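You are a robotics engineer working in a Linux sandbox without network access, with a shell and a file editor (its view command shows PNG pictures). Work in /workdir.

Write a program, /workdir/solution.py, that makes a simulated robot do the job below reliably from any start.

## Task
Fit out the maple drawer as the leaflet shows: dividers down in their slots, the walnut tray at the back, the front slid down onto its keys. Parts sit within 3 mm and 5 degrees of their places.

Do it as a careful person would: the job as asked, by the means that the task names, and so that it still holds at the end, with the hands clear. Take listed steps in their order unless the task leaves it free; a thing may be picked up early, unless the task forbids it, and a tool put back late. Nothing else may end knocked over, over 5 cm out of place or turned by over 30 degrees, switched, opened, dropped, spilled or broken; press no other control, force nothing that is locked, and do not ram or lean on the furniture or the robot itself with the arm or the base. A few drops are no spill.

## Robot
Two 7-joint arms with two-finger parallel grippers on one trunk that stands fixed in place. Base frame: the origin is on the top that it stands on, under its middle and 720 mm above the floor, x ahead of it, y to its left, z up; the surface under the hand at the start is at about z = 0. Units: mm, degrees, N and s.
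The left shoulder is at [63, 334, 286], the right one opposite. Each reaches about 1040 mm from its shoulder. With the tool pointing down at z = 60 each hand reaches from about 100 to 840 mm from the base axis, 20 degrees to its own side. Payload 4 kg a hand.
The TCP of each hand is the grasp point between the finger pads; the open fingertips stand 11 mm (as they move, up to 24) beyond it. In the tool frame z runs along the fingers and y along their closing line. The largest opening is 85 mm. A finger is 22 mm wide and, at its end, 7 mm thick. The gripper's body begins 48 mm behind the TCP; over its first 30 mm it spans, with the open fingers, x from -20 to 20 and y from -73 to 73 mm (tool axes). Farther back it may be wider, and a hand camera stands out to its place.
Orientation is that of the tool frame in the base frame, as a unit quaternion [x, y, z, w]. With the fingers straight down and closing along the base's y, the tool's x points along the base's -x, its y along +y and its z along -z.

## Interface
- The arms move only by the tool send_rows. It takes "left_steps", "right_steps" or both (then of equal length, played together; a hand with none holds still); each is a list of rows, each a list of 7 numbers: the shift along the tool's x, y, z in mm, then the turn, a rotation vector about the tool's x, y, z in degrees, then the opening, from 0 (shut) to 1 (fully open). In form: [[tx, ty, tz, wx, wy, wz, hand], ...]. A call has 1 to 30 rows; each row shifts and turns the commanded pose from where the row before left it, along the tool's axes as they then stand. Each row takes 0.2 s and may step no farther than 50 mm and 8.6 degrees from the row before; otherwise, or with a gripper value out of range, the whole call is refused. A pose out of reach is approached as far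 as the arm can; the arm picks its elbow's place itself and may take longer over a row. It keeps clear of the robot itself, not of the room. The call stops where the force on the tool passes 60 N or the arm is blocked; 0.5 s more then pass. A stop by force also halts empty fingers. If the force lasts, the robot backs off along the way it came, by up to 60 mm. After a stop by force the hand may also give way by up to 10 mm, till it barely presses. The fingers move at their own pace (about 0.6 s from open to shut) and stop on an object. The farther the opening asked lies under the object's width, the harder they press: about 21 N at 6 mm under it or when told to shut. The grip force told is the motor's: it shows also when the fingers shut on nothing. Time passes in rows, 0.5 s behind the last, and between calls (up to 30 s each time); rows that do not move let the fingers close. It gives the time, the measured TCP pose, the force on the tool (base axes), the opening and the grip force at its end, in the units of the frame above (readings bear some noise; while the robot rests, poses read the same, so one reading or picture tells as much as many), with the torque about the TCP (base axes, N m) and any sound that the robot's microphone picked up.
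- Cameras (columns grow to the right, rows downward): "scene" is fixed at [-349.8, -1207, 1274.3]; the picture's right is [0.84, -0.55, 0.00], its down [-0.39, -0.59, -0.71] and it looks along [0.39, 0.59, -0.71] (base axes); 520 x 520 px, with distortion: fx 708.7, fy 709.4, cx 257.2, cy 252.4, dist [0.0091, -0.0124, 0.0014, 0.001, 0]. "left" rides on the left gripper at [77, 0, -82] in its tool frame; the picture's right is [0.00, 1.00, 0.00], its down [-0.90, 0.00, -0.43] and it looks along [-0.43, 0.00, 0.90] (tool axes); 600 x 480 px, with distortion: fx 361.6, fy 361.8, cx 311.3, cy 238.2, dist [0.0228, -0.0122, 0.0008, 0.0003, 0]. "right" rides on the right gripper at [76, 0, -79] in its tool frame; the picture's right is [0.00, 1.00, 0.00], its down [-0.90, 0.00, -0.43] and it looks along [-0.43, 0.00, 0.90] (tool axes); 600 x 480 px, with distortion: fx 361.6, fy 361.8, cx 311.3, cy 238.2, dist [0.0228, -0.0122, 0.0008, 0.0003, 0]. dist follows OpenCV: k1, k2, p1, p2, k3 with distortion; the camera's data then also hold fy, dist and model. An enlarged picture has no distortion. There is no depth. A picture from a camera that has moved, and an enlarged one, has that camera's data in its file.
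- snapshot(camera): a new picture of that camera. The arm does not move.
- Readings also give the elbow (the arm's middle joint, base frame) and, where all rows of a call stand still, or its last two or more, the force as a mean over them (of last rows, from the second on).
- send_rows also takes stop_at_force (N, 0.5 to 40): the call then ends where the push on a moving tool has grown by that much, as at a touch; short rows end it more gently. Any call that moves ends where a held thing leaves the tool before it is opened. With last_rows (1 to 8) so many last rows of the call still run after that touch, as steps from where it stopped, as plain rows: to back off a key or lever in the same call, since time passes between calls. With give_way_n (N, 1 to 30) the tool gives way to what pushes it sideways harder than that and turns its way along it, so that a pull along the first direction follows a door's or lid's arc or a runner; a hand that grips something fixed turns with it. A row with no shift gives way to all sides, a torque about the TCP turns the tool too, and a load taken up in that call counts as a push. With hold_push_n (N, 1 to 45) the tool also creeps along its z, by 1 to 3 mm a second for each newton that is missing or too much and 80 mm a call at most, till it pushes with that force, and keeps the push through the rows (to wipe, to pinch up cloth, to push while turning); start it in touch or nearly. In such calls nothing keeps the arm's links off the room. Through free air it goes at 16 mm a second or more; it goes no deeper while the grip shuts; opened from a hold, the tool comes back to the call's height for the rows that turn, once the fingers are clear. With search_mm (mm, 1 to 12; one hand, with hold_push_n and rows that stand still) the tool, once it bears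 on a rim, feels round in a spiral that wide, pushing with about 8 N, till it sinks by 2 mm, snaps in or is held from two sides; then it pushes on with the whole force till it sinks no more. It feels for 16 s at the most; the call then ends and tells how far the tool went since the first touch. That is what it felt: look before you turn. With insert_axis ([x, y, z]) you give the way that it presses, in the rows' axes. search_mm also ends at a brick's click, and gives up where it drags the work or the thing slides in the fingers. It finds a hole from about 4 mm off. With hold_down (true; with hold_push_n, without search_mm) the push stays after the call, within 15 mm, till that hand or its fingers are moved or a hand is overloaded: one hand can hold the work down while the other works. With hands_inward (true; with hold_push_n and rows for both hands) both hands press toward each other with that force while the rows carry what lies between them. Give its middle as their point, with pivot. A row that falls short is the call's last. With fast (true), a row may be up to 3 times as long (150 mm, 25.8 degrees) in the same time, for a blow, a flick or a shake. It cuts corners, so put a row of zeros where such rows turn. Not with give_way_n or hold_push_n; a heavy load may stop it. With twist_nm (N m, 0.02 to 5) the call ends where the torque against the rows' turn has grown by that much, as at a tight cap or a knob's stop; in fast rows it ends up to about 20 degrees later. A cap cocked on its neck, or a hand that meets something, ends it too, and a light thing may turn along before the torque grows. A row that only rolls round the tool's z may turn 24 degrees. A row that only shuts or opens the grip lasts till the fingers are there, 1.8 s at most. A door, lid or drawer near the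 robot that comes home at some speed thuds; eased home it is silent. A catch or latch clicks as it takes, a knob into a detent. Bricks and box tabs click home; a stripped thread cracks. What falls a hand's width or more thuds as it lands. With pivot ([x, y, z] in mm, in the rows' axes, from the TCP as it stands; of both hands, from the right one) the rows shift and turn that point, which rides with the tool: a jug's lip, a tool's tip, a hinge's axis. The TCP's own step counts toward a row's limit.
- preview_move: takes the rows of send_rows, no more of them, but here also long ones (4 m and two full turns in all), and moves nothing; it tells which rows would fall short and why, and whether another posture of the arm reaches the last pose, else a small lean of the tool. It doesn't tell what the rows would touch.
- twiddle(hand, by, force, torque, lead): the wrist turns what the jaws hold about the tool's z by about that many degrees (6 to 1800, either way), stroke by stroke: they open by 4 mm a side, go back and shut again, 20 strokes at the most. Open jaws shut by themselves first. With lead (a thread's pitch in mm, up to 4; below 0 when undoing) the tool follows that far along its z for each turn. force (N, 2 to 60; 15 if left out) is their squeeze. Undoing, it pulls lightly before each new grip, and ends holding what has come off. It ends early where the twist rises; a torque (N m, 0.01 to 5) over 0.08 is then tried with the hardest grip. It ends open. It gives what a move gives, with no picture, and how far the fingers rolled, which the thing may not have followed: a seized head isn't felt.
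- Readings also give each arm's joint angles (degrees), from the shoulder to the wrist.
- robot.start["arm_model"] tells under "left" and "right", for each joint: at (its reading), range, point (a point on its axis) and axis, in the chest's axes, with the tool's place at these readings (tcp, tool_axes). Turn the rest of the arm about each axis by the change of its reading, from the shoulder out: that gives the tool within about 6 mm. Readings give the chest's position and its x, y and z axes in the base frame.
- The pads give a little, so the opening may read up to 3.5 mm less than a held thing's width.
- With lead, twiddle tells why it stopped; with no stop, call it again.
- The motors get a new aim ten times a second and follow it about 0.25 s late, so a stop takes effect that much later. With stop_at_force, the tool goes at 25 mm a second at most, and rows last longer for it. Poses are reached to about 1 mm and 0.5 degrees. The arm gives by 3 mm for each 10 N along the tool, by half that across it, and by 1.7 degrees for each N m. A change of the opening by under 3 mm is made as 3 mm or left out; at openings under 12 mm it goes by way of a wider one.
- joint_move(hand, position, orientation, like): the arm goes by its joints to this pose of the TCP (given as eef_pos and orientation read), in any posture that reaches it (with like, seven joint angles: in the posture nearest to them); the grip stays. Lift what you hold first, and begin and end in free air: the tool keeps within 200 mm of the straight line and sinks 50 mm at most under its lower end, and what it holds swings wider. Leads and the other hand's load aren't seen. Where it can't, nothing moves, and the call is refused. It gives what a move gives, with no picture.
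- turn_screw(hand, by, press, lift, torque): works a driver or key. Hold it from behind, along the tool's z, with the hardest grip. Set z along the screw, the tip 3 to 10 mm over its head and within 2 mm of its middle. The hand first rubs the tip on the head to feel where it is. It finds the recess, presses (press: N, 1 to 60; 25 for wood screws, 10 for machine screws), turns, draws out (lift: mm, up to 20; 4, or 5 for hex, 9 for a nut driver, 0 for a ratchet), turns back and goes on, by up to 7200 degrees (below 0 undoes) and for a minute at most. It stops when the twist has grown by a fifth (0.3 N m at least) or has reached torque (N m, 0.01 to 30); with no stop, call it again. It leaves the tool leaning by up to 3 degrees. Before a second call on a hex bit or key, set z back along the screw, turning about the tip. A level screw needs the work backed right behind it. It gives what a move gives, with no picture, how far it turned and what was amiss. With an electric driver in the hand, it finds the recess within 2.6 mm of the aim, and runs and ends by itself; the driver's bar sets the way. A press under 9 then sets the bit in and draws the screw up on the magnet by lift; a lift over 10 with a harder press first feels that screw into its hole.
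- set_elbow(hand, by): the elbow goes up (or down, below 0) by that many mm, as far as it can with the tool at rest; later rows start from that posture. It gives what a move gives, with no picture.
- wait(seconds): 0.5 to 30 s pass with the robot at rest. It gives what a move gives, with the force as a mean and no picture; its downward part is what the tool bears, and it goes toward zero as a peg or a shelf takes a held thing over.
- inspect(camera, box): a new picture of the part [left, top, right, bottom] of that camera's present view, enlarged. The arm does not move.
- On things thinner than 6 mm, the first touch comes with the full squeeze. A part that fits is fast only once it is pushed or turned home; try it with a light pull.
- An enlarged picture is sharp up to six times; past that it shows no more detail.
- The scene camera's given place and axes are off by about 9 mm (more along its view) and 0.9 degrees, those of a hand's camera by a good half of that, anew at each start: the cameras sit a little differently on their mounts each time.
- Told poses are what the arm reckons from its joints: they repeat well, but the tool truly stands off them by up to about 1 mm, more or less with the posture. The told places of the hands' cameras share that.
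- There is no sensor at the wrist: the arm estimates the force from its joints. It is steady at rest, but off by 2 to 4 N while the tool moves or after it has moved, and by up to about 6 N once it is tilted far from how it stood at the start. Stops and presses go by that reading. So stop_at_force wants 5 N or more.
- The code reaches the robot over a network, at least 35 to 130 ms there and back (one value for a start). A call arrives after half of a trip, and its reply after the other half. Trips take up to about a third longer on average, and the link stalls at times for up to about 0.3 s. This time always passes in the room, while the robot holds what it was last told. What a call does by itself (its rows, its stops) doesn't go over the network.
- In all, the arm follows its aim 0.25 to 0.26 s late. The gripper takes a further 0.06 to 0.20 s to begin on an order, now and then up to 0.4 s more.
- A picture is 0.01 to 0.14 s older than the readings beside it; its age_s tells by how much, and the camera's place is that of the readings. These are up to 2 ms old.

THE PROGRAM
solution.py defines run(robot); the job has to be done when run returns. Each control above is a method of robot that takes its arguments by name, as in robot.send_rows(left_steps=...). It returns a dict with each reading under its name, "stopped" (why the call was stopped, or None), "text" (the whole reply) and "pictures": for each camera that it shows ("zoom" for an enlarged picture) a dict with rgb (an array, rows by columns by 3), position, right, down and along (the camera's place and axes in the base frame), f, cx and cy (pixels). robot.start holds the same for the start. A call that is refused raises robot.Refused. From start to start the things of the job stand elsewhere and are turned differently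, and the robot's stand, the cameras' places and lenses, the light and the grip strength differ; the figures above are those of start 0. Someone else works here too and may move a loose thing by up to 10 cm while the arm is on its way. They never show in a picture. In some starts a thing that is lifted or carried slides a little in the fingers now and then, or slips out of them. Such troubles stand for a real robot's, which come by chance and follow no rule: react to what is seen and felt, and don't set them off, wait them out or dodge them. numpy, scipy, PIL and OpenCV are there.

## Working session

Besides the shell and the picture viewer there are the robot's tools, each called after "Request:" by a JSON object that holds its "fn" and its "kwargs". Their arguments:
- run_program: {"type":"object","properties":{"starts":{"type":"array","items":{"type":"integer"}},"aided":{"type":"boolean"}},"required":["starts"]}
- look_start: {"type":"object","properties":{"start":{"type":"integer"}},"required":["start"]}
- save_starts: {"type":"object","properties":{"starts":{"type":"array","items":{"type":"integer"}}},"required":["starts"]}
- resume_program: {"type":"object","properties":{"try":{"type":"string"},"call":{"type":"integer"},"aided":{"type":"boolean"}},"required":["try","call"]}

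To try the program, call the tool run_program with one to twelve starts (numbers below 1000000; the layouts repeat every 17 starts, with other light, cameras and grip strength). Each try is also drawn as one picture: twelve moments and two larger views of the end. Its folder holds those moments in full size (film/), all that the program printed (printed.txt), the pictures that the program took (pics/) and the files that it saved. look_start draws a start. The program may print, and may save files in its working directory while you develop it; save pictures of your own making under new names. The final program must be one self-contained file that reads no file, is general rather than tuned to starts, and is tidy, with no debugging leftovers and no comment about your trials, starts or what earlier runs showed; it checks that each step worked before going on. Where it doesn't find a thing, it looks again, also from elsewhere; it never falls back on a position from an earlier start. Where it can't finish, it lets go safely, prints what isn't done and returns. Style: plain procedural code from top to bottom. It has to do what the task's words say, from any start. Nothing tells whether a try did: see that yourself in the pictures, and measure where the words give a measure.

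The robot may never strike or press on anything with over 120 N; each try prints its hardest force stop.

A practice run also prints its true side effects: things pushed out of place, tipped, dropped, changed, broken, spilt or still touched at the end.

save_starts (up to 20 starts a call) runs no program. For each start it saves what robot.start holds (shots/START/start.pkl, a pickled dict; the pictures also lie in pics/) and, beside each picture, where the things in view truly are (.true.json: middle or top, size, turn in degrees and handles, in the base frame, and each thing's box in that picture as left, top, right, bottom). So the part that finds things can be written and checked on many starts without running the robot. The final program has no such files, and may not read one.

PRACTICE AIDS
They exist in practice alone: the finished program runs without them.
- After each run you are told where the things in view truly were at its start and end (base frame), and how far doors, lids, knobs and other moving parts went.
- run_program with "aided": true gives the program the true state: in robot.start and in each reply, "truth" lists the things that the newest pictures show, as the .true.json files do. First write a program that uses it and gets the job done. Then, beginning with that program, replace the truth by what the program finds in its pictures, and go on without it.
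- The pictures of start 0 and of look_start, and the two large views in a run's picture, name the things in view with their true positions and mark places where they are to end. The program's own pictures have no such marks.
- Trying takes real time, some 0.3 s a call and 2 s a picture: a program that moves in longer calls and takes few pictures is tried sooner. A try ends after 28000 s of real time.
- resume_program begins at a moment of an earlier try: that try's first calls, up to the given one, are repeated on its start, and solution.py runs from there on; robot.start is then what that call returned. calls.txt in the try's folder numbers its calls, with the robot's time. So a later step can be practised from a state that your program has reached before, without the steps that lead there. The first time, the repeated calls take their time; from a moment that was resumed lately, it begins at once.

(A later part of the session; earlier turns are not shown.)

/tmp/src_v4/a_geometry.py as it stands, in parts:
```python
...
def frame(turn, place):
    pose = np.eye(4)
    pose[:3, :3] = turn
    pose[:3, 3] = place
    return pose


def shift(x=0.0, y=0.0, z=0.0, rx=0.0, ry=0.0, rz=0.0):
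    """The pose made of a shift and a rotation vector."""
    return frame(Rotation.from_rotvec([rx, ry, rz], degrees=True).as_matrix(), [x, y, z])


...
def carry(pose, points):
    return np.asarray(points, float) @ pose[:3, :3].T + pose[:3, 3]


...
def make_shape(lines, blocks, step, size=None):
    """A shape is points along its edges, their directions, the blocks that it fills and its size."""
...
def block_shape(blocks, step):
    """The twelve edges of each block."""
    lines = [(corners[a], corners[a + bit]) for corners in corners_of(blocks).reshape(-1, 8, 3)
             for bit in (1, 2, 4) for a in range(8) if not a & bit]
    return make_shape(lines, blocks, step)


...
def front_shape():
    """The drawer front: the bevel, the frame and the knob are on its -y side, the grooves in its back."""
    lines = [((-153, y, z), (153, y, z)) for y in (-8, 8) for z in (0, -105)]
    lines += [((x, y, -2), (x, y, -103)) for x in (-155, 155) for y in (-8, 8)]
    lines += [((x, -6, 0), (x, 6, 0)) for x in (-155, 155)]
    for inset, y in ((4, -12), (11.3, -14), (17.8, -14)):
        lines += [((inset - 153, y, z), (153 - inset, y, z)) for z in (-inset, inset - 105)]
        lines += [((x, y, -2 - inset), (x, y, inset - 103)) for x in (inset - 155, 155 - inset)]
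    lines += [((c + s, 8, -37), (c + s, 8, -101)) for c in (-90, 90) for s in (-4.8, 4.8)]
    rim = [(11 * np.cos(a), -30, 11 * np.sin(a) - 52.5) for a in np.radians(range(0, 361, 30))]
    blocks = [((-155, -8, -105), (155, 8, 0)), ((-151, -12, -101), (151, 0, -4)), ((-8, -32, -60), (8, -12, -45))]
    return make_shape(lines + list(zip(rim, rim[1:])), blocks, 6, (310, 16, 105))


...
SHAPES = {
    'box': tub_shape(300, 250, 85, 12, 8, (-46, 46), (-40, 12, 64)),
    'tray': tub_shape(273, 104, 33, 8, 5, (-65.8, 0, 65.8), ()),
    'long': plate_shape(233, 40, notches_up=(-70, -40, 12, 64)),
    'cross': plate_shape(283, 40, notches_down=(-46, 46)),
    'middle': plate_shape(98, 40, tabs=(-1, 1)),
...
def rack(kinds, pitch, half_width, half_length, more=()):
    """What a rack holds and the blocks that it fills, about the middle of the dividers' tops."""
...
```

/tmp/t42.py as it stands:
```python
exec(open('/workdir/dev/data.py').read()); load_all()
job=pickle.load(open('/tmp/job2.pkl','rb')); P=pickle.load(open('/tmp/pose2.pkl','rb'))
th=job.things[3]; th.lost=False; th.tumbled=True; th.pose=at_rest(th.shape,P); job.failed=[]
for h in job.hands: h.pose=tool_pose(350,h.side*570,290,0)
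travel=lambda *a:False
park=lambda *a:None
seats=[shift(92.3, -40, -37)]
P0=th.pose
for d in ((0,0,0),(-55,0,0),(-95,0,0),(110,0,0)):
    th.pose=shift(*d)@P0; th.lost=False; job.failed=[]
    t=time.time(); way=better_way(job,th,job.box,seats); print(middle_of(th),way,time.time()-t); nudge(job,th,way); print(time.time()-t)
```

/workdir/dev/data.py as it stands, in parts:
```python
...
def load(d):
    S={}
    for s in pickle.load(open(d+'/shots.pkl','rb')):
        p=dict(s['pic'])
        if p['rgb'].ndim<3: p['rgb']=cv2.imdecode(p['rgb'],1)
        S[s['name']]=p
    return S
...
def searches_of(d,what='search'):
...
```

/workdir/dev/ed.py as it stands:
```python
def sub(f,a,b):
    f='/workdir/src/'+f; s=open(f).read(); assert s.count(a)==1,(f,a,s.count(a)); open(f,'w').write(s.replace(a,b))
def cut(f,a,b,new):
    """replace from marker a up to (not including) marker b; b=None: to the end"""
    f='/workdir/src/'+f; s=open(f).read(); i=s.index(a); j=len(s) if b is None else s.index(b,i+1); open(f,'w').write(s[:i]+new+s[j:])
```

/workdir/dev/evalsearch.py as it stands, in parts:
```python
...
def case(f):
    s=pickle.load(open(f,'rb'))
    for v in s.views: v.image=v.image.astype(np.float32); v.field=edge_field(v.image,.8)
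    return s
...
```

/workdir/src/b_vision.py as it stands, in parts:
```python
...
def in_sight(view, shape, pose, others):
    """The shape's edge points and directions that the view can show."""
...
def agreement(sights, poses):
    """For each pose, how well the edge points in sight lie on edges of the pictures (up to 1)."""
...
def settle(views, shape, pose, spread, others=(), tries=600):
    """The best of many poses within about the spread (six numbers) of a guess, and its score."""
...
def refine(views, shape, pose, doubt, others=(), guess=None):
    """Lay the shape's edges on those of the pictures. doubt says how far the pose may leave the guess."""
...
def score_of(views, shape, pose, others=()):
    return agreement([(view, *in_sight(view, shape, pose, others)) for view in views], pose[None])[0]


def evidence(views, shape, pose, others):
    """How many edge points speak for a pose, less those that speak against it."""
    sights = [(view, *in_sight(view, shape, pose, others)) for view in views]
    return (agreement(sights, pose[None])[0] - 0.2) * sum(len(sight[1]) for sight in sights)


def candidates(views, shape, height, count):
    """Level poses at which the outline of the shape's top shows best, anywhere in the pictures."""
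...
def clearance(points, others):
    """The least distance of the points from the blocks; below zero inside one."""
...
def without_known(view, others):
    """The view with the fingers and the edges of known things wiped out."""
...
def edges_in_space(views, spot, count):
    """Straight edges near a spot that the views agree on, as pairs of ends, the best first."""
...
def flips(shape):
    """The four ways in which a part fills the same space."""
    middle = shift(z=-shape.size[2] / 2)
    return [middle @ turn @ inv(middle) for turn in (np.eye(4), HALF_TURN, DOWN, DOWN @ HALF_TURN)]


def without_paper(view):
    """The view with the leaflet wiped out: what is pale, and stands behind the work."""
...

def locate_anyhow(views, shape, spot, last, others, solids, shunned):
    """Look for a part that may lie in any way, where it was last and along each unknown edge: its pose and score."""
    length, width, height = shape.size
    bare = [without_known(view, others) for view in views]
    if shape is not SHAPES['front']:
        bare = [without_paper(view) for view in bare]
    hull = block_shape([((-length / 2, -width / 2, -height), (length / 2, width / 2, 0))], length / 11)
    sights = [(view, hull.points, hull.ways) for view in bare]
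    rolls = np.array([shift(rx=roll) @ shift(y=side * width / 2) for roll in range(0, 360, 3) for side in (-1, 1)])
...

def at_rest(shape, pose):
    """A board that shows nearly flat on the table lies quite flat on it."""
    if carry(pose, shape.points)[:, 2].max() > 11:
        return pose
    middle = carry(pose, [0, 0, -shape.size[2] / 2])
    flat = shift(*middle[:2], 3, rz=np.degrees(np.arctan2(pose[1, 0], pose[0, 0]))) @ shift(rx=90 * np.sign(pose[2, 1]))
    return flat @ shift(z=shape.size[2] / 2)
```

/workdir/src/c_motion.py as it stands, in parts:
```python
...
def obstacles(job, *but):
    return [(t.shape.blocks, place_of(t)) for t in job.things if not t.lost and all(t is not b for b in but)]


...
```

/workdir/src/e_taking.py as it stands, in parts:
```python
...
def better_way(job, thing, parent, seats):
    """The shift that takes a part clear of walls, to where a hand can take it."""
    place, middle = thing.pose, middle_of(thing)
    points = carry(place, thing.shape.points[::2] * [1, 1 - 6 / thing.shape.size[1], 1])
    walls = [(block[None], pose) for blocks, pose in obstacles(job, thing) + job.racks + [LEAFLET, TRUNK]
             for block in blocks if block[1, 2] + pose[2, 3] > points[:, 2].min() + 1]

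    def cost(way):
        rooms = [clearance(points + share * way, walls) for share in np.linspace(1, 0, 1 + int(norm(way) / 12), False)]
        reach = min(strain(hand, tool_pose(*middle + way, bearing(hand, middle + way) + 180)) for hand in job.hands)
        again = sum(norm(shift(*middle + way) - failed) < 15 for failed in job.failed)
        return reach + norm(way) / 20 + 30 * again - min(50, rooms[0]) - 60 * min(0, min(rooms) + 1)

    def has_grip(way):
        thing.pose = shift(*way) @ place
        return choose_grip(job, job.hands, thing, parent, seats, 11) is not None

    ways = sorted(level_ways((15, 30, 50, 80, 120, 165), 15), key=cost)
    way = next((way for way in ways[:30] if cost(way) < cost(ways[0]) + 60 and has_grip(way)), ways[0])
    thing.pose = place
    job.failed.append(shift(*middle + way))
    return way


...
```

View /tmp/m.png

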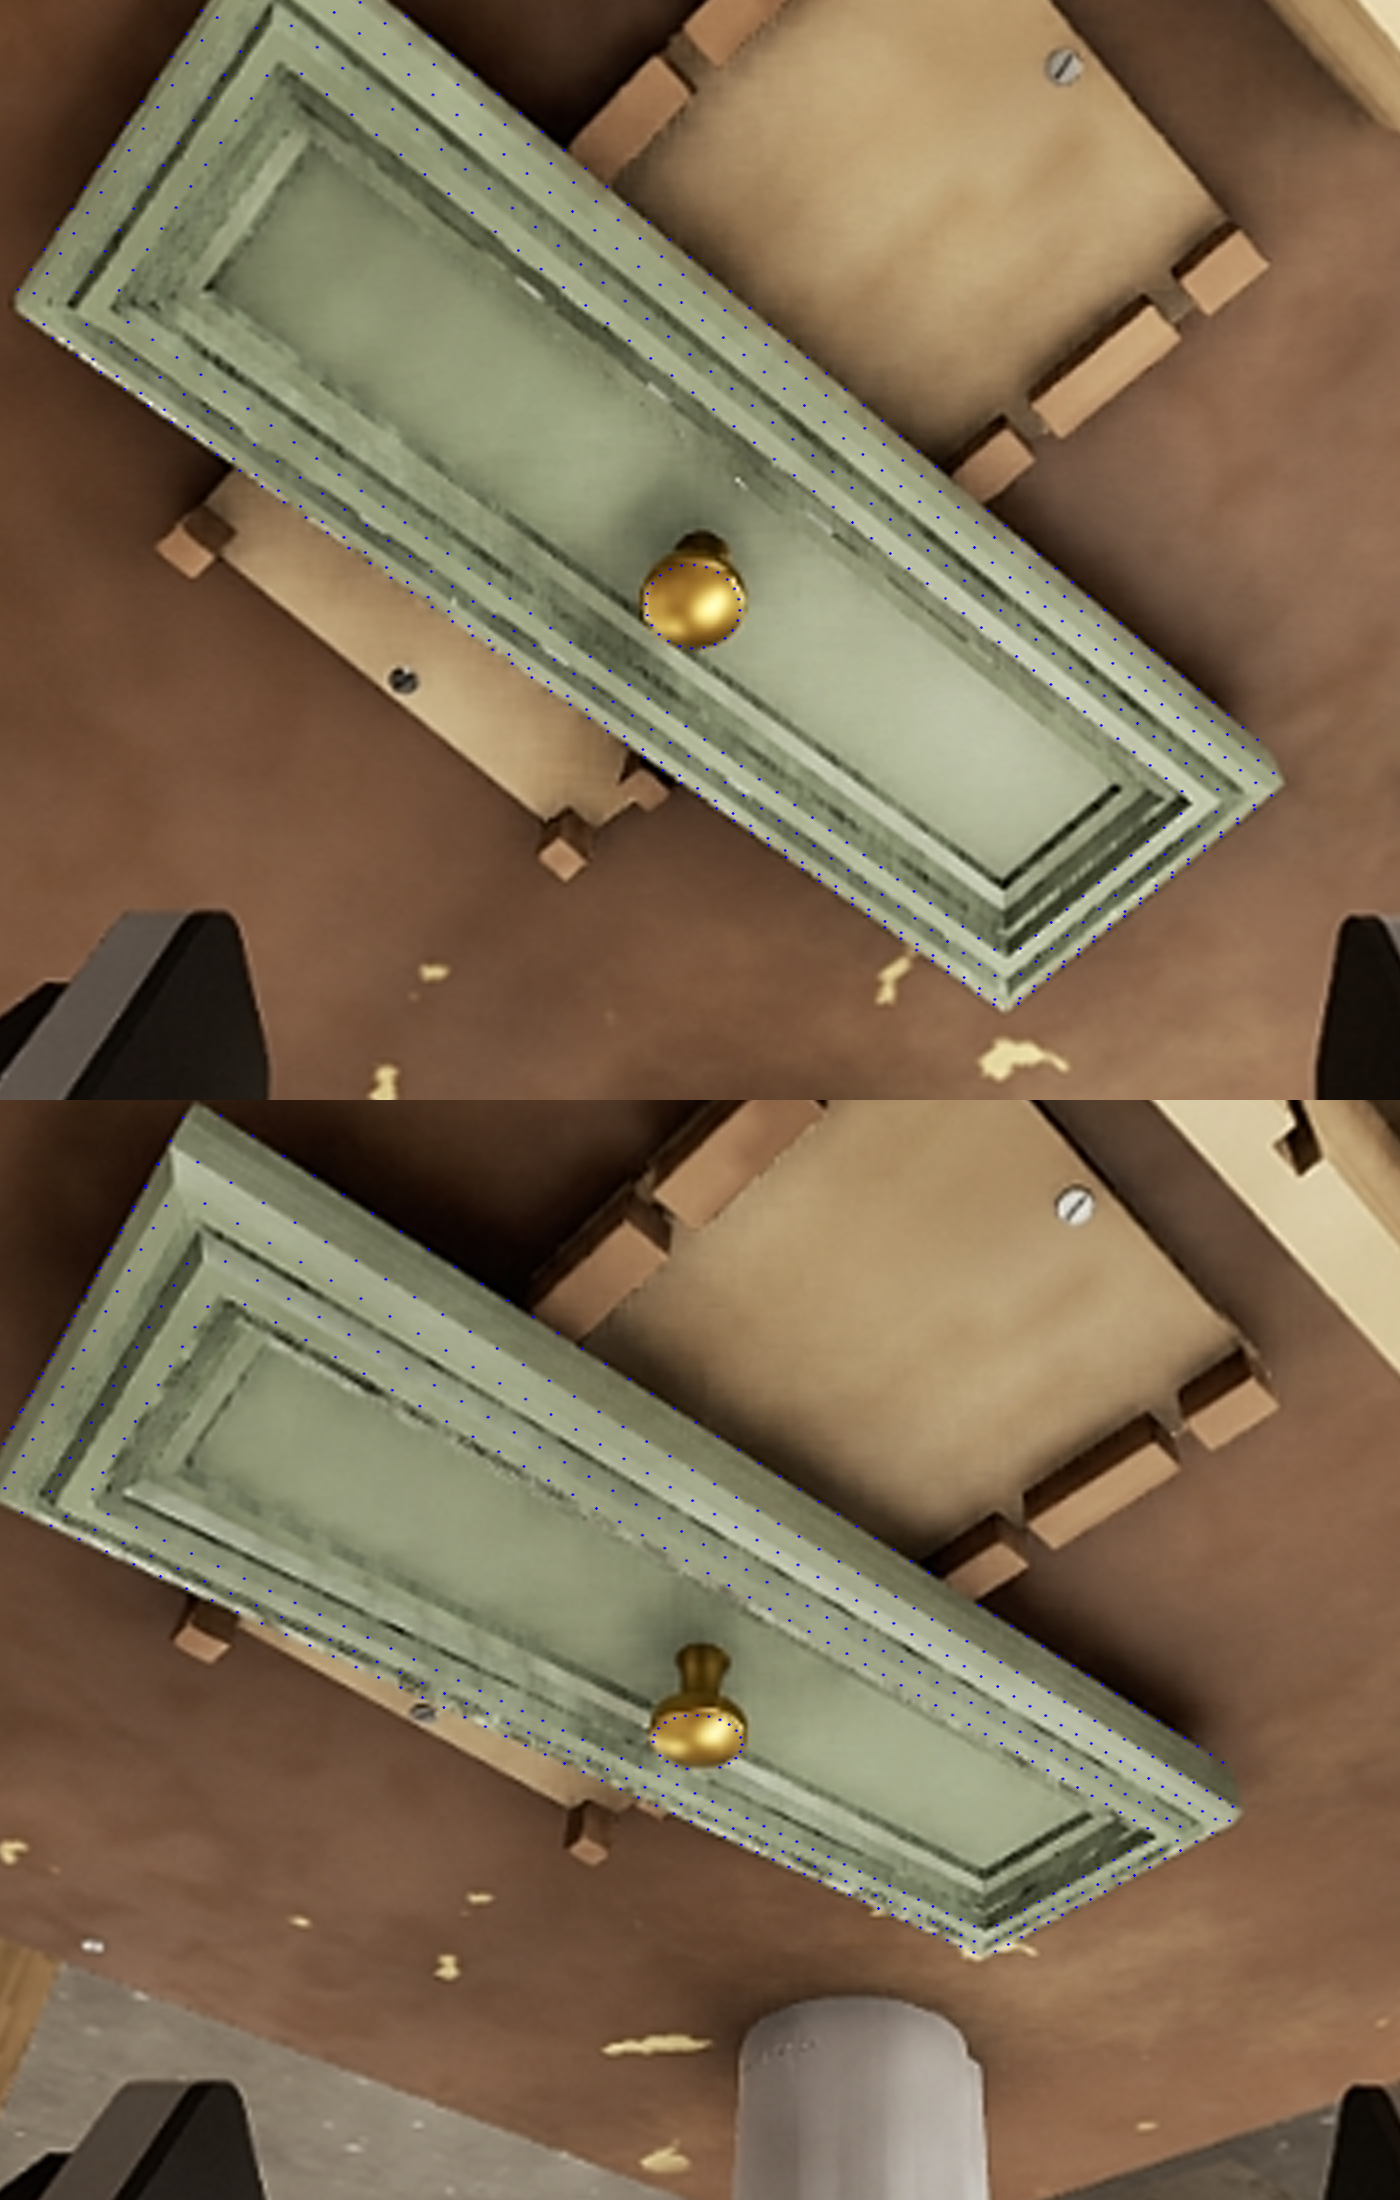

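```bash
cd /workdir; cat dev/mkwatch.py | head -30; cat > /tmp/t46.py <<'E'
exec(open('/workdir/dev/evalsearch.py').read().split('if __name__')[0])
sh=SHAPES['front']; sets=[]
for f in sorted(glob.glob('/tmp/S/*.pkl')):
    s=pickle.load(open(f,'rb'))
    if s.kind!='front': continue
    s=case(f); o=obstacles(s.job)+s.job.racks; T=s.truth[0]
    cands=[]
    for r in range(0,360,15):
      for yaw in (0,180):
        P=shift(*T['centre'],rz=T['yaw']+yaw)@shift(rx=r)@shift(0,12,52.5)
        if abs(np.degrees(np.arccos(P[2,2]))-T['tilt'])<8: cands.append(settle(s.views,sh,P,(3,3,3,8,3,3),o,800))
    P,sc=max(cands,key=lambda e:e[1]); P=refine(s.views,sh,P,(2,2,2,3,2,2),o)
    print(f,T['centre'],T['tilt'],round(sc,2),P[2,:3]); sets.append((s.views,P,o))
for d in sorted(glob.glob('runs/02[12]*')+glob.glob('runs/019*')):
    W=[w for w in searches_of(d,'watch') if w.kind=='front'][-2:]
    if len(W)<2: continue
    views=[w.views[0] for w in W]; P,sc=settle(views,sh,W[0].pose,(5,3,8,1,4,1),(),1500); P=refine(views,sh,P,(2,2,2,1,2,1))
    print(d,round(sc,2),[round((inv(P)@v.eye)[1,3]) for v in views]); sets.append((views,P,[]))
ys=np.arange(-17,-6,1.0); print('     ',ys)
for inset in np.arange(0,22,1.0):
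    row=[]
    for y in ys:
        lines=[((inset-150,y,z),(150-inset,y,z)) for z in(-inset,inset-105)]+[((x,y,-3-inset),(x,y,inset-102)) for x in(inset-155,155-inset)]
        m=make_shape(lines,sh.blocks,4); r=[]
        for views,P,o in sets:
            vs=[v for v in views if (inv(P)@v.eye)[1,3]<-60]
            if vs: r.append(agreement([(v,*in_sight(v,SimpleNamespace(points=m.points,ways=m.ways,blocks=sh.blocks[:1]),P,o)) for v in vs],P[None])[0])
        row.append(np.mean(r))
    print(f'{inset:4.0f} ',' '.join(f'{int(r*100):4d}' for r in row),len(r))
E
python3 /tmp/t46.py
```

```text
exec(open('dev/data.py').read()); load_all()
out=[]
for d in sys.argv[2:]:
    C=calls_of(d)
    idx={c[2].get('n'):i for i,c in enumerate(C) if isinstance(c[2],dict)}
    for w in searches_of(d,'watch'):
        job=w.job; hand=next(h for h in job.hands if h.name==w.spot); i=idx[w.views[0].n]
        j=max(k for k in range(i) if C[k][0]=='snapshot' and C[k][1]['camera']==hand.name)
        v=make_view(pic_of(C,j)); v.n=C[j][2]['n']; v.told=v.eye; v.eye=v.eye@hand.mount
        v.blockers=[(gripper_blocks(w.score)[:-1],v.hand)]
        w.own=v; w.all=C[i][2].get('truth',[])+C[j][2].get('truth',[])
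        out.append(w)
pickle.dump(out,open(sys.argv[1],'wb')); print(len(out))
/tmp/S/016_start0_01.pkl [355.0, 264.0, 59.0] 0 0.57 [-0. -0.  1.]
/tmp/S/016_start1_01.pkl [305.0, 263.0, 59.0] 0 0.58 [ 0.   -0.01  1.  ]
/tmp/S/016_start2_01.pkl [421.0, 451.0, 53.0] 0 0.59 [-0. -0.  1.]
/tmp/S/016_start3_02.pkl [389.0, 447.0, 53.0] 0 0.56 [ 0.   -0.01  1.  ]
/tmp/S/016_start5_01.pkl [355.0, 363.0, 59.0] 0 0.58 [-0.   -0.01  1.  ]
/tmp/S/016_start6_01.pkl [349.0, 375.0, 53.0] 0 0.62 [ 0. -0.  1.]
/tmp/S/019_start10_00.pkl [482.0, 484.0, 53.0] 0 0.38 [ 0.   -0.16  0.99]
/tmp/S/021_start13_16.pkl [339.0, 350.0, 35.0] 80 0.55 [ 0.   -0.98  0.19]
/tmp/S/021_start13_18.pkl [338.0, 350.0, 35.0] 80 0.53 [ 0.   -0.98  0.18]
/tmp/S/021_start1_00.pkl [305.0, 263.0, 59.0] 0 0.58 [ 0. -0.  1.]
/tmp/S/021_start7_06.pkl [346.0, 255.0, 71.0] 0 0.18 [ 0.01 -0.21  0.98]
/tmp/S/022_start12_12.pkl [291.0, 414.0, 42.0] 90 0.54 [-0.   -1.    0.01]
/tmp/S/022_start1_07.pkl [281.0, 173.0, 39.0] 90 0.49 [ 0.03 -1.    0.  ]
/tmp/S/022_start5_03.pkl [309.0, 218.0, 71.0] 0 0.66 [-0. -0.  1.]
runs/019_start10 0.48 [159, -94]
runs/019_start15 0.49 [223, -127]
runs/019_start16 0.51 [232, -117]
runs/019_start8 0.51 [150, -95]
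runs/021_start7 0.68 [483, 401]
runs/022_start1 0.58 [285, -37]
runs/022_start12 0.5 [266, -80]
runs/022_start5 0.73 [478, 310]
      [-17. -16. -15. -14. -13. -12. -11. -10.  -9.  -8.  -7.]
   0    14   19   18   21   31   33   34   36   33   38   38 18
   1    15   19   21   20   34   42   41   34   26   30    0 18
   2    18   18   23   22   35   50   45   30   20   22    0 18
   3    22   17   22   25   34   53   46   27   18   19    0 18
   4    24   17   18   25   32   47   44   25   18   18    0 18
   5    25   16   14   25   33   39   41   27   19   18    0 18
   6    26   19   16   29   40   38   41   34   21   18    0 18
   7    29   24   21   33   45   38   38   36   23   18    0 18
   8    30   27   24   33   40   34   31   32   25   19    0 18
   9    29   30   27   32   33   33   28   32   31   25    0 18
  10    28   33   33   33   34   38   30   32   35   28    0 18
  11    26   33   38   32   33   34   26   28   34   29    0 18
  12    24   33   43   34   33   28   24   24   32   30    0 18
  13    25   35   48   42   33   25   23   22   30   30    0 18
  14    24   34   44   43   28   20   20   20   27   28    0 18
  15    21   30   36   39   24   15   17   21   24   26    0 18
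  16    20   28   34   39   28   14   17   23   22   26    0 18
  17    23   31   40   44   33   18   18   25   22   24    0 18
  18    28   35   46   45   35   21   19   24   20   20    0 18
  19    29   36   42   38   30   22   21   23   20   19    0 18
  20    30   37   36   29   27   28   26   22   19   18    0 18
  21    31   36   29   22   23   28   22   16   16   17    0 18/tmp/t46.py:11: RuntimeWarning: invalid value encountered in arccos
  if abs(np.degrees(np.arccos(P[2,2]))-T['tilt'])<8: cands.append(settle(s.views,sh,P,(3,3,3,8,3,3),o,800))
```

```bash
cd /workdir; python3 - <<'E'
exec(open('dev/ed.py').read())
sub('a_geometry.py','((4, -12), (11.3, -14), (17.8, -14))','((4, -12), (13, -14.5), (18, -14.5))')
cut('b_vision.py','def locate_anyhow(','def at_rest(','''def flat_guesses(views, shape):
    """Poses of a part that lies on its broad side, on the table or on the rails of a rack."""
    length, width, height = shape.size
    if width > height:
        return [candidates(views, shape, height + z, 30) for z in (0, 20)]
    face = block_shape([((-length / 2, -height / 2, -20), (length / 2, height / 2, 0))], 4)
    return [[pose @ shift(0, -height / 2, -width / 2, rx=90) for pose in candidates(views, face, width + z, 30)]
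            for z in (0, 20)]


def edge_guesses(views, hull, spot, possible):
    """Poses of a block that has one of its long edges on an edge in space, the best first."""
    length, width, _ = np.ptp(hull.blocks[0], axis=0)
    sights = [(view, hull.points, hull.ways) for view in views]
    rolls = np.array([shift(rx=roll) @ shift(y=side * width / 2) for roll in range(0, 360, 3) for side in (-1, 1)])
    guesses = []
    for start, end in edges_in_space(views, spot, 40):
        way = (end - start) / norm(end - start)
        line = frame(Rotation.align_vectors([way], [[1, 0, 0]])[0].as_matrix(), (start + end) / 2)
        play = abs(length - norm(end - start)) / 2
        poses = np.vstack([line @ shift(x) @ rolls for x in np.linspace(-play, play, 3 + min(8, int(play / 4)))])
        scores = agreement(sights, poses)
        for k in np.argsort(-scores)[:12]:
            if possible(poses[k], hull, -5):
                guesses.append((scores[k], poses[k]))
                break
    return [pose for _, pose in sorted(guesses, key=lambda entry: -entry[0])]


def locate_anyhow(views, shape, spot, last, others, solids, shunned):
    """Look for a part that may lie in any way: flat, as it was last, or along any edge. Gives its pose and score."""
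    length, width, height = shape.size
    is_front = shape is SHAPES['front']
    bare = [without_known(view, others) for view in views]
    if not is_front:
        bare = [without_paper(view) for view in bare]
    hull = block_shape([((-length / 2, -width / 2, -height), (length / 2, width / 2, 0))], length / 11)

    def possible(pose, body, least, most=np.inf):
        return (least < clearance(carry(pose, body.points), solids) < most
                and all(norm(carry(pose, [0, 0, -height / 2]) - middle) > 20 for middle in shunned))

    def best_of(poses, ways, spread, count):
        poses = [settle(bare, shape, pose @ flip, spread, others, 400)[0] for pose in poses for flip in flips(shape)[:ways]]
        poses = [pose for pose in poses if possible(pose, shape, -3.5, 6)]
        return sorted(poses, key=lambda pose: -evidence(bare, shape, pose, others))[:count]

    poses = [last] + edge_guesses(bare, hull, spot, possible)[:10]
    for flat in flat_guesses(bare, shape):
        poses += [pose for pose in flat if possible(pose, hull, -3, 6)][:3]
    poses = best_of(poses, 1 + is_front, (8, 2, 2, 4, 1.5, 1.5), 3)
    poses = best_of(poses, 4, (5, 4, 2, 20, 0.7, 0.7), 2)
    poses = best_of(poses, 4, (height / 10, 1, height / 10, 3, 0.5, 0.5), 1)
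    if not poses:
        return np.eye(4), 0.0
    pose = refine(views, shape, poses[0], (2, 2, 2, 3, 2, 2), others)
    pose = max((pose @ flip for flip in flips(shape)),
               key=lambda pose: evidence(bare, shape, pose, others) * (1 + 0.015 * np.sum(pose[:3, :3] * last[:3, :3])))
    return pose, score_of(bare, shape, pose, others)


''')
E
time OMP_NUM_THREADS=1 python3 dev/evalsearch.py
```

```text
017_start8_00 slat true [369.0, -415.0, 20.0] 0 off 1 found [ 371. -416.   19.] 3 score 0.41 OK 7s
017_start8_01 slat true [454.0, -415.0, 20.0] 0 off 2 found [ 455. -416.   19.] 2 score 0.40 OK 8s
019_start8_01 slat true [455.0, -413.0, 20.0] 0 off 6 found [ 456. -413.   18.] 1 score 0.40 OK 7s
021_start13_09 slat true [394.0, -234.0, 3.0] 90 off 126 found [ 393. -233.    4.] 99 score 0.42 OK 8s
021_start13_15 slat true [455.0, -415.0, 20.0] 0 off 1 found [ 455. -414.   19.] 1 score 0.42 OK 8s
021_start2_04 slat true [298.0, -235.0, 3.0] 90 off 324 found [380. -51.  61.] 143 score 0.38 WRONG 7s
021_start7_03 slat true [422.0, -320.0, 3.0] 90 off 110 found [ 422. -319.    2.] 84 score 0.42 OK 7s
021_start7_05 slat true [455.0, -269.0, 3.0] 90 off 52 found [ 455. -269.    4.] 100 score 0.40 OK 8s
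75 of 76 scores [0.4  0.46 0.59 0.72]
real	6m29.575s
user	12m38.693s
sys	0m4.090s
```

```bash
cd /workdir; python3 - <<'E'
exec(open('dev/ed.py').read())
sub('e_taking.py','''    way = next((way for way in ways[:30] if cost(way) < cost(ways[0]) + 60 and has_grip(way)), ways[0])
''','''    ways = [way for way in ways[:30] if cost(way) < cost(ways[0]) + 60]
    way = next(filter(has_grip, ways), min(ways, key=lambda way: cost(way) - norm(way) / 4))
''')
E
python3 /tmp/t42.py | grep -v "^grip"; cat dev/brief.sh; python3 dev/build.py 'DROPS=dict(slat=.3,side=.4,middle=.5,long=.25,cross=.25,tray=.4,front=.5)' SEED=3 CAP=900
```

```text
[ 331.08 -358.95    3.  ] [165.   0.   0.] 6.73777437210083
hold: nudge [165.   0.   0.] -10 -1.0
12.271428346633911
[ 276.08 -358.95    3.  ] [165.   0.   0.] 15.62235689163208
hold: nudge [165.   0.   0.] -21 -0.97
21.079431772232056
[ 236.08 -358.95    3.  ] [165.   0.   0.] 16.17315363883972
hold: nudge [165.   0.   0.] -17 -0.97
21.73361325263977
[ 441.08 -358.95    3.  ] [80.  0.  0.] 2.450632333755493
hold: nudge [80.  0.  0.] -22 -1.0
8.221114158630371
#!/bin/bash
# one line per step, plus whatever is unusual
for d in "$@"; do echo "## $d"; python3 - "$d" <<'P'
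import sys,re
out=''
for l in open(sys.argv[1]+'/log.txt'):
    l=re.sub(r'\s+',' ',l.strip()); w=l.split(' ')
    if len(w)<2: continue
    if w[1]=='=====': out+='\n'+w[0]+w[2]+':'
    elif w[1]=='LOWERED': out+=' L'+str(round(float(re.findall(r'-?\d+\.?\d*',l.split('[')[2])[2])))
    elif w[1]=='grip': out+=' '+w[3][0]+('' if w[4]=='fit' else '(UNFIT)')
    elif w[1]=='TRUESLIP': out+=' '+' '.join(w[1:])
    elif w[1] in('DROPPED','BOX','room','hold','hold:','REFUSED','END'): out+=' <'+l[:(22 if w[1] in('DROPPED','hold','REFUSED') else 44)]+'>'
    elif w[1]=='LIES': out+=(' '+l[l.index('[',1):l.index('found')].replace('.0','')+('OK' if 'OK' in l else l[l.index('found'):])) if out or 'WRONG' in l else ''
    elif w[1]=='SEARCH': out+=f' S{w[3]}' if out else ''
    elif w[1]=='STOP' and 'changed by as' not in l and 'forced' not in l and 'thing left' not in l: out+=' <'+w[0]+(re.findall(r'\(row \d+: (.{22})',l)+[l[10:70]])[0]+'>'
    elif 'Error' in w[0]: out+=' <'+l[:90]+'>'
print(out.strip()[:int(__import__("os").environ.get("N",2600))].replace('\n',' | '))
P
done
1655 lines
```

Request:
{"fn": "run_program", "kwargs": {"starts": [3,4,6,9,11,14], "aided": true}}

```text
start 3: the program ran to its end; ended at 2620 s after 793 calls; force stops 0; side effects: none; picture: runs/023_start3/film.png
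truly, at the start (base frame, mm): maple drawer box middle [396.0, -41.0, 43.0], turned -94.0 degrees; long divider middle [355.0, 150.0, 26.0], turned 0.0 degrees; long divider middle [355.0, 240.0, 26.0], turned 0.0 degrees; cross divider middle [355.0, 195.0, 26.0], turned 0.0 degrees; cross divider middle [355.0, 285.0, 26.0], turned 0.0 degrees; side divider middle [240.0, -415.0, 26.0], turned -90.0 degrees; side divider middle [326.0, -415.0, 26.0], turned -90.0 degrees; middle divider middle [283.0, -415.0, 26.0], turned -90.0 degrees; walnut top tray middle [374.0, -291.0, 17.0], turned -2.0 degrees; walnut slat middle [369.0, -415.0, 20.0], turned -90.0 degrees; walnut slat middle [412.0, -415.0, 20.0], turned -90.0 degrees; walnut slat middle [455.0, -415.0, 20.0], turned -90.0 degrees; sage drawer front middle [389.0, 447.0, 53.0], turned -165.0 degrees; drawer leaflet middle [661.0, -96.0, 133.0], turned -87.0 degrees
truly, at the end (base frame, mm): maple drawer box middle [391.0, -47.0, 43.0], turned -94.0 degrees; long divider middle [398.0, -1.0, 28.0], turned -4.0 degrees; long divider middle [391.0, -93.0, 28.0], turned -4.0 degrees; cross divider middle [406.0, -48.0, 28.0], turned -94.0 degrees; side divider middle [347.0, -136.0, 28.0], turned -94.0 degrees; side divider middle [361.0, 47.0, 28.0], turned 86.0 degrees; middle divider middle [324.0, -42.0, 28.0], turned -94.0 degrees; walnut top tray middle [454.0, -50.0, 65.0], turned -94.0 degrees; walnut slat middle [450.0, -116.0, 67.0], turned 176.0 degrees; walnut slat middle [455.0, -50.0, 67.0], turned 176.0 degrees; walnut slat middle [459.0, 16.0, 67.0], turned 176.0 degrees; sage drawer front middle [264.0, 347.0, 21.0], turned -103.0 degrees
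Stopped: a front part does not go into its place. Not fitted: front

start 4: the program ran to its end; ended at 1294 s after 525 calls; force stops 0; side effects: none; picture: runs/023_start4/film.png
truly, at the start (base frame, mm): maple drawer box middle [384.0, -44.0, 43.0], turned 2.0 degrees; long divider middle [355.0, 150.0, 26.0], turned 0.0 degrees; long divider middle [355.0, 240.0, 26.0], turned 0.0 degrees; cross divider middle [355.0, 195.0, 26.0], turned 0.0 degrees; cross divider middle [355.0, 285.0, 26.0], turned 0.0 degrees; side divider middle [240.0, -415.0, 26.0], turned -90.0 degrees; side divider middle [326.0, -415.0, 26.0], turned -90.0 degrees; middle divider middle [283.0, -415.0, 26.0], turned -90.0 degrees; walnut top tray middle [329.0, -248.0, 17.0], turned 0.0 degrees; walnut slat middle [369.0, -415.0, 20.0], turned -90.0 degrees; walnut slat middle [412.0, -415.0, 20.0], turned -90.0 degrees; walnut slat middle [455.0, -415.0, 20.0], turned -90.0 degrees; sage drawer front middle [362.0, 460.0, 53.0], turned 11.0 degrees; drawer leaflet middle [665.0, -7.0, 133.0], turned -88.0 degrees
truly, at the end (base frame, mm): maple drawer box middle [384.0, -44.0, 43.0], turned 2.0 degrees; long divider middle [338.0, -43.0, 28.0], turned 92.0 degrees; long divider middle [430.0, -39.0, 28.0], turned 92.0 degrees; cross divider middle [383.0, -29.0, 28.0], turned 2.0 degrees; side divider middle [293.0, -85.0, 28.0], turned -178.0 degrees; side divider middle [478.0, -77.0, 28.0], turned 2.0 degrees; middle divider middle [387.0, -111.0, 28.0], turned 2.0 degrees; walnut top tray middle [382.0, 18.0, 65.0], turned 2.0 degrees; walnut slat middle [317.0, 16.0, 67.0], turned -88.0 degrees; walnut slat middle [383.0, 18.0, 67.0], turned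 -88.0 degrees; walnut slat middle [448.0, 21.0, 67.0], turned -88.0 degrees; sage drawer front middle [389.0, -186.0, 53.0], turned 2.0 degrees

start 6: the program ran to its end; ended at 1109 s after 466 calls; force stops 0; side effects: none; picture: runs/023_start6/film.png
truly, at the start (base frame, mm): maple drawer box middle [375.0, -82.0, 43.0], turned -175.0 degrees; long divider middle [355.0, 100.0, 26.0], turned 0.0 degrees; long divider middle [355.0, 190.0, 26.0], turned 0.0 degrees; cross divider middle [355.0, 145.0, 26.0], turned 0.0 degrees; cross divider middle [355.0, 235.0, 26.0], turned 0.0 degrees; side divider middle [240.0, -465.0, 26.0], turned -90.0 degrees; side divider middle [326.0, -465.0, 26.0], turned -90.0 degrees; middle divider middle [283.0, -465.0, 26.0], turned -90.0 degrees; walnut top tray middle [331.0, -324.0, 17.0], turned 8.0 degrees; walnut slat middle [369.0, -465.0, 20.0], turned -90.0 degrees; walnut slat middle [412.0, -465.0, 20.0], turned -90.0 degrees; walnut slat middle [455.0, -465.0, 20.0], turned -90.0 degrees; sage drawer front middle [349.0, 375.0, 53.0], turned 6.0 degrees; drawer leaflet middle [662.0, -143.0, 133.0], turned -88.0 degrees
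truly, at the end (base frame, mm): maple drawer box middle [376.0, -82.0, 43.0], turned -175.0 degrees; long divider middle [422.0, -80.0, 28.0], turned -85.0 degrees; long divider middle [331.0, -89.0, 28.0], turned -85.0 degrees; cross divider middle [378.0, -97.0, 28.0], turned -175.0 degrees; side divider middle [464.0, -36.0, 28.0], turned 5.0 degrees; side divider middle [281.0, -54.0, 28.0], turned -175.0 degrees; middle divider middle [370.0, -15.0, 28.0], turned -174.0 degrees; walnut top tray middle [382.0, -145.0, 65.0], turned 5.0 degrees; walnut slat middle [316.0, -152.0, 67.0], turned -85.0 degrees; walnut slat middle [383.0, -145.0, 67.0], turned -85.0 degrees; walnut slat middle [449.0, -140.0, 67.0], turned -85.0 degrees; sage drawer front middle [364.0, 60.0, 53.0], turned -175.0 degrees

start 9: the program ran to its end; ended at 2110 s after 817 calls; force stops 0; side effects: none; picture: runs/023_start9/film.png
truly, at the start (base frame, mm): maple drawer box middle [328.0, 47.0, 43.0], turned 0.0 degrees; long divider middle [355.0, 200.0, 26.0], turned 0.0 degrees; long divider middle [355.0, 290.0, 26.0], turned 0.0 degrees; cross divider middle [355.0, 245.0, 26.0], turned 0.0 degrees; cross divider middle [355.0, 335.0, 26.0], turned 0.0 degrees; side divider middle [240.0, -365.0, 26.0], turned -90.0 degrees; side divider middle [326.0, -365.0, 26.0], turned -90.0 degrees; middle divider middle [283.0, -365.0, 26.0], turned -90.0 degrees; walnut top tray middle [300.0, -193.0, 17.0], turned -7.0 degrees; walnut slat middle [369.0, -365.0, 20.0], turned -90.0 degrees; walnut slat middle [412.0, -365.0, 20.0], turned -90.0 degrees; walnut slat middle [455.0, -365.0, 20.0], turned -90.0 degrees; sage drawer front middle [355.0,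 413.0, 59.0], turned 180.0 degrees; drawer leaflet middle [657.0, 121.0, 133.0], turned -89.0 degrees
truly, at the end (base frame, mm): maple drawer box middle [330.0, 26.0, 43.0], turned 1.0 degrees; long divider middle [284.0, 29.0, 28.0], turned 91.0 degrees; long divider middle [376.0, 30.0, 28.0], turned 90.0 degrees; cross divider middle [330.0, 41.0, 28.0], turned 0.0 degrees; side divider middle [422.0, -10.0, 28.0], turned 1.0 degrees; side divider middle [238.0, -12.0, 28.0], turned -180.0 degrees; middle divider middle [330.0, -41.0, 28.0], turned -179.0 degrees; walnut top tray middle [329.0, 89.0, 65.0], turned 1.0 degrees; walnut slat middle [263.0, 89.0, 67.0], turned -89.0 degrees; walnut slat middle [329.0, 90.0, 67.0], turned 91.0 degrees; walnut slat middle [395.0, 90.0, 67.0], turned -90.0 degrees; sage drawer front middle [331.0, -116.0, 53.0], turned 1.0 degrees

start 11: the program ran to its end; ended at 1208 s after 494 calls; force stops 0; side effects: none; picture: runs/023_start11/film.png
truly, at the start (base frame, mm): maple drawer box middle [323.0, -108.0, 43.0], turned -177.0 degrees; long divider middle [355.0, 50.0, 26.0], turned 0.0 degrees; long divider middle [355.0, 140.0, 26.0], turned 0.0 degrees; cross divider middle [355.0, 95.0, 26.0], turned 0.0 degrees; cross divider middle [355.0, 185.0, 26.0], turned 0.0 degrees; side divider middle [240.0, -515.0, 26.0], turned -90.0 degrees; side divider middle [326.0, -515.0, 26.0], turned -90.0 degrees; middle divider middle [283.0, -515.0, 26.0], turned -90.0 degrees; walnut top tray middle [274.0, -332.0, 17.0], turned -4.0 degrees; walnut slat middle [369.0, -515.0, 20.0], turned -90.0 degrees; walnut slat middle [412.0, -515.0, 20.0], turned -90.0 degrees; walnut slat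 middle [455.0, -515.0, 20.0], turned -90.0 degrees; sage drawer front middle [285.0, 337.0, 53.0], turned 176.0 degrees; drawer leaflet middle [638.0, -99.0, 133.0], turned -94.0 degrees
truly, at the end (base frame, mm): maple drawer box middle [326.0, -128.0, 43.0], turned -177.0 degrees; long divider middle [372.0, -128.0, 28.0], turned -87.0 degrees; long divider middle [280.0, -133.0, 28.0], turned -87.0 degrees; cross divider middle [326.0, -142.0, 28.0], turned -177.0 degrees; side divider middle [416.0, -85.0, 28.0], turned 3.0 degrees; side divider middle [232.0, -96.0, 28.0], turned -176.0 degrees; middle divider middle [322.0, -61.0, 28.0], turned -177.0 degrees; walnut top tray middle [330.0, -190.0, 65.0], turned -177.0 degrees; walnut slat middle [264.0, -193.0, 67.0], turned -87.0 degrees; walnut slat middle [330.0, -189.0, 67.0], turned -87.0 degrees; walnut slat middle [396.0, -185.0, 67.0], turned -87.0 degrees; sage drawer front middle [318.0, 15.0, 53.0], turned -177.0 degrees

start 14: the program ran to its end; ended at 1210 s after 498 calls; force stops 0; side effects: none; picture: runs/023_start14/film.png
truly, at the start (base frame, mm): maple drawer box middle [230.0, 36.0, 43.0], turned -171.0 degrees; long divider middle [355.0, 250.0, 26.0], turned 0.0 degrees; long divider middle [355.0, 340.0, 26.0], turned 0.0 degrees; cross divider middle [355.0, 295.0, 26.0], turned 0.0 degrees; cross divider middle [355.0, 385.0, 26.0], turned 0.0 degrees; side divider middle [240.0, -315.0, 26.0], turned -90.0 degrees; side divider middle [326.0, -315.0, 26.0], turned -90.0 degrees; middle divider middle [283.0, -315.0, 26.0], turned -90.0 degrees; walnut top tray middle [355.0, -185.0, 17.0], turned 0.0 degrees; walnut slat middle [369.0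, -315.0, 20.0], turned -90.0 degrees; walnut slat middle [412.0, -315.0, 20.0], turned -90.0 degrees; walnut slat middle [455.0, -315.0, 20.0], turned -90.0 degrees; sage drawer front middle [383.0, 552.0, 56.0], turned -122.0 degrees; drawer leaflet middle [637.0, 33.0, 133.0], turned -96.0 degrees
truly, at the end (base frame, mm): maple drawer box middle [230.0, 37.0, 43.0], turned -171.0 degrees; long divider middle [276.0, 41.0, 28.0], turned -81.0 degrees; long divider middle [185.0, 26.0, 28.0], turned -81.0 degrees; cross divider middle [232.0, 22.0, 28.0], turned 9.0 degrees; side divider middle [133.0, 59.0, 28.0], turned -171.0 degrees; side divider middle [316.0, 88.0, 28.0], turned 9.0 degrees; middle divider middle [219.0, 103.0, 28.0], turned 9.0 degrees; walnut top tray middle [241.0, -25.0, 65.0], turned 9.0 degrees; walnut slat middle [175.0, -35.0, 67.0], turned -81.0 degrees; walnut slat middle [241.0, -24.0, 67.0], turned -81.0 degrees; walnut slat middle [306.0, -14.0, 67.0], turned -81.0 degrees; sage drawer front middle [207.0, 177.0, 53.0], turned -171.0 degrees
```

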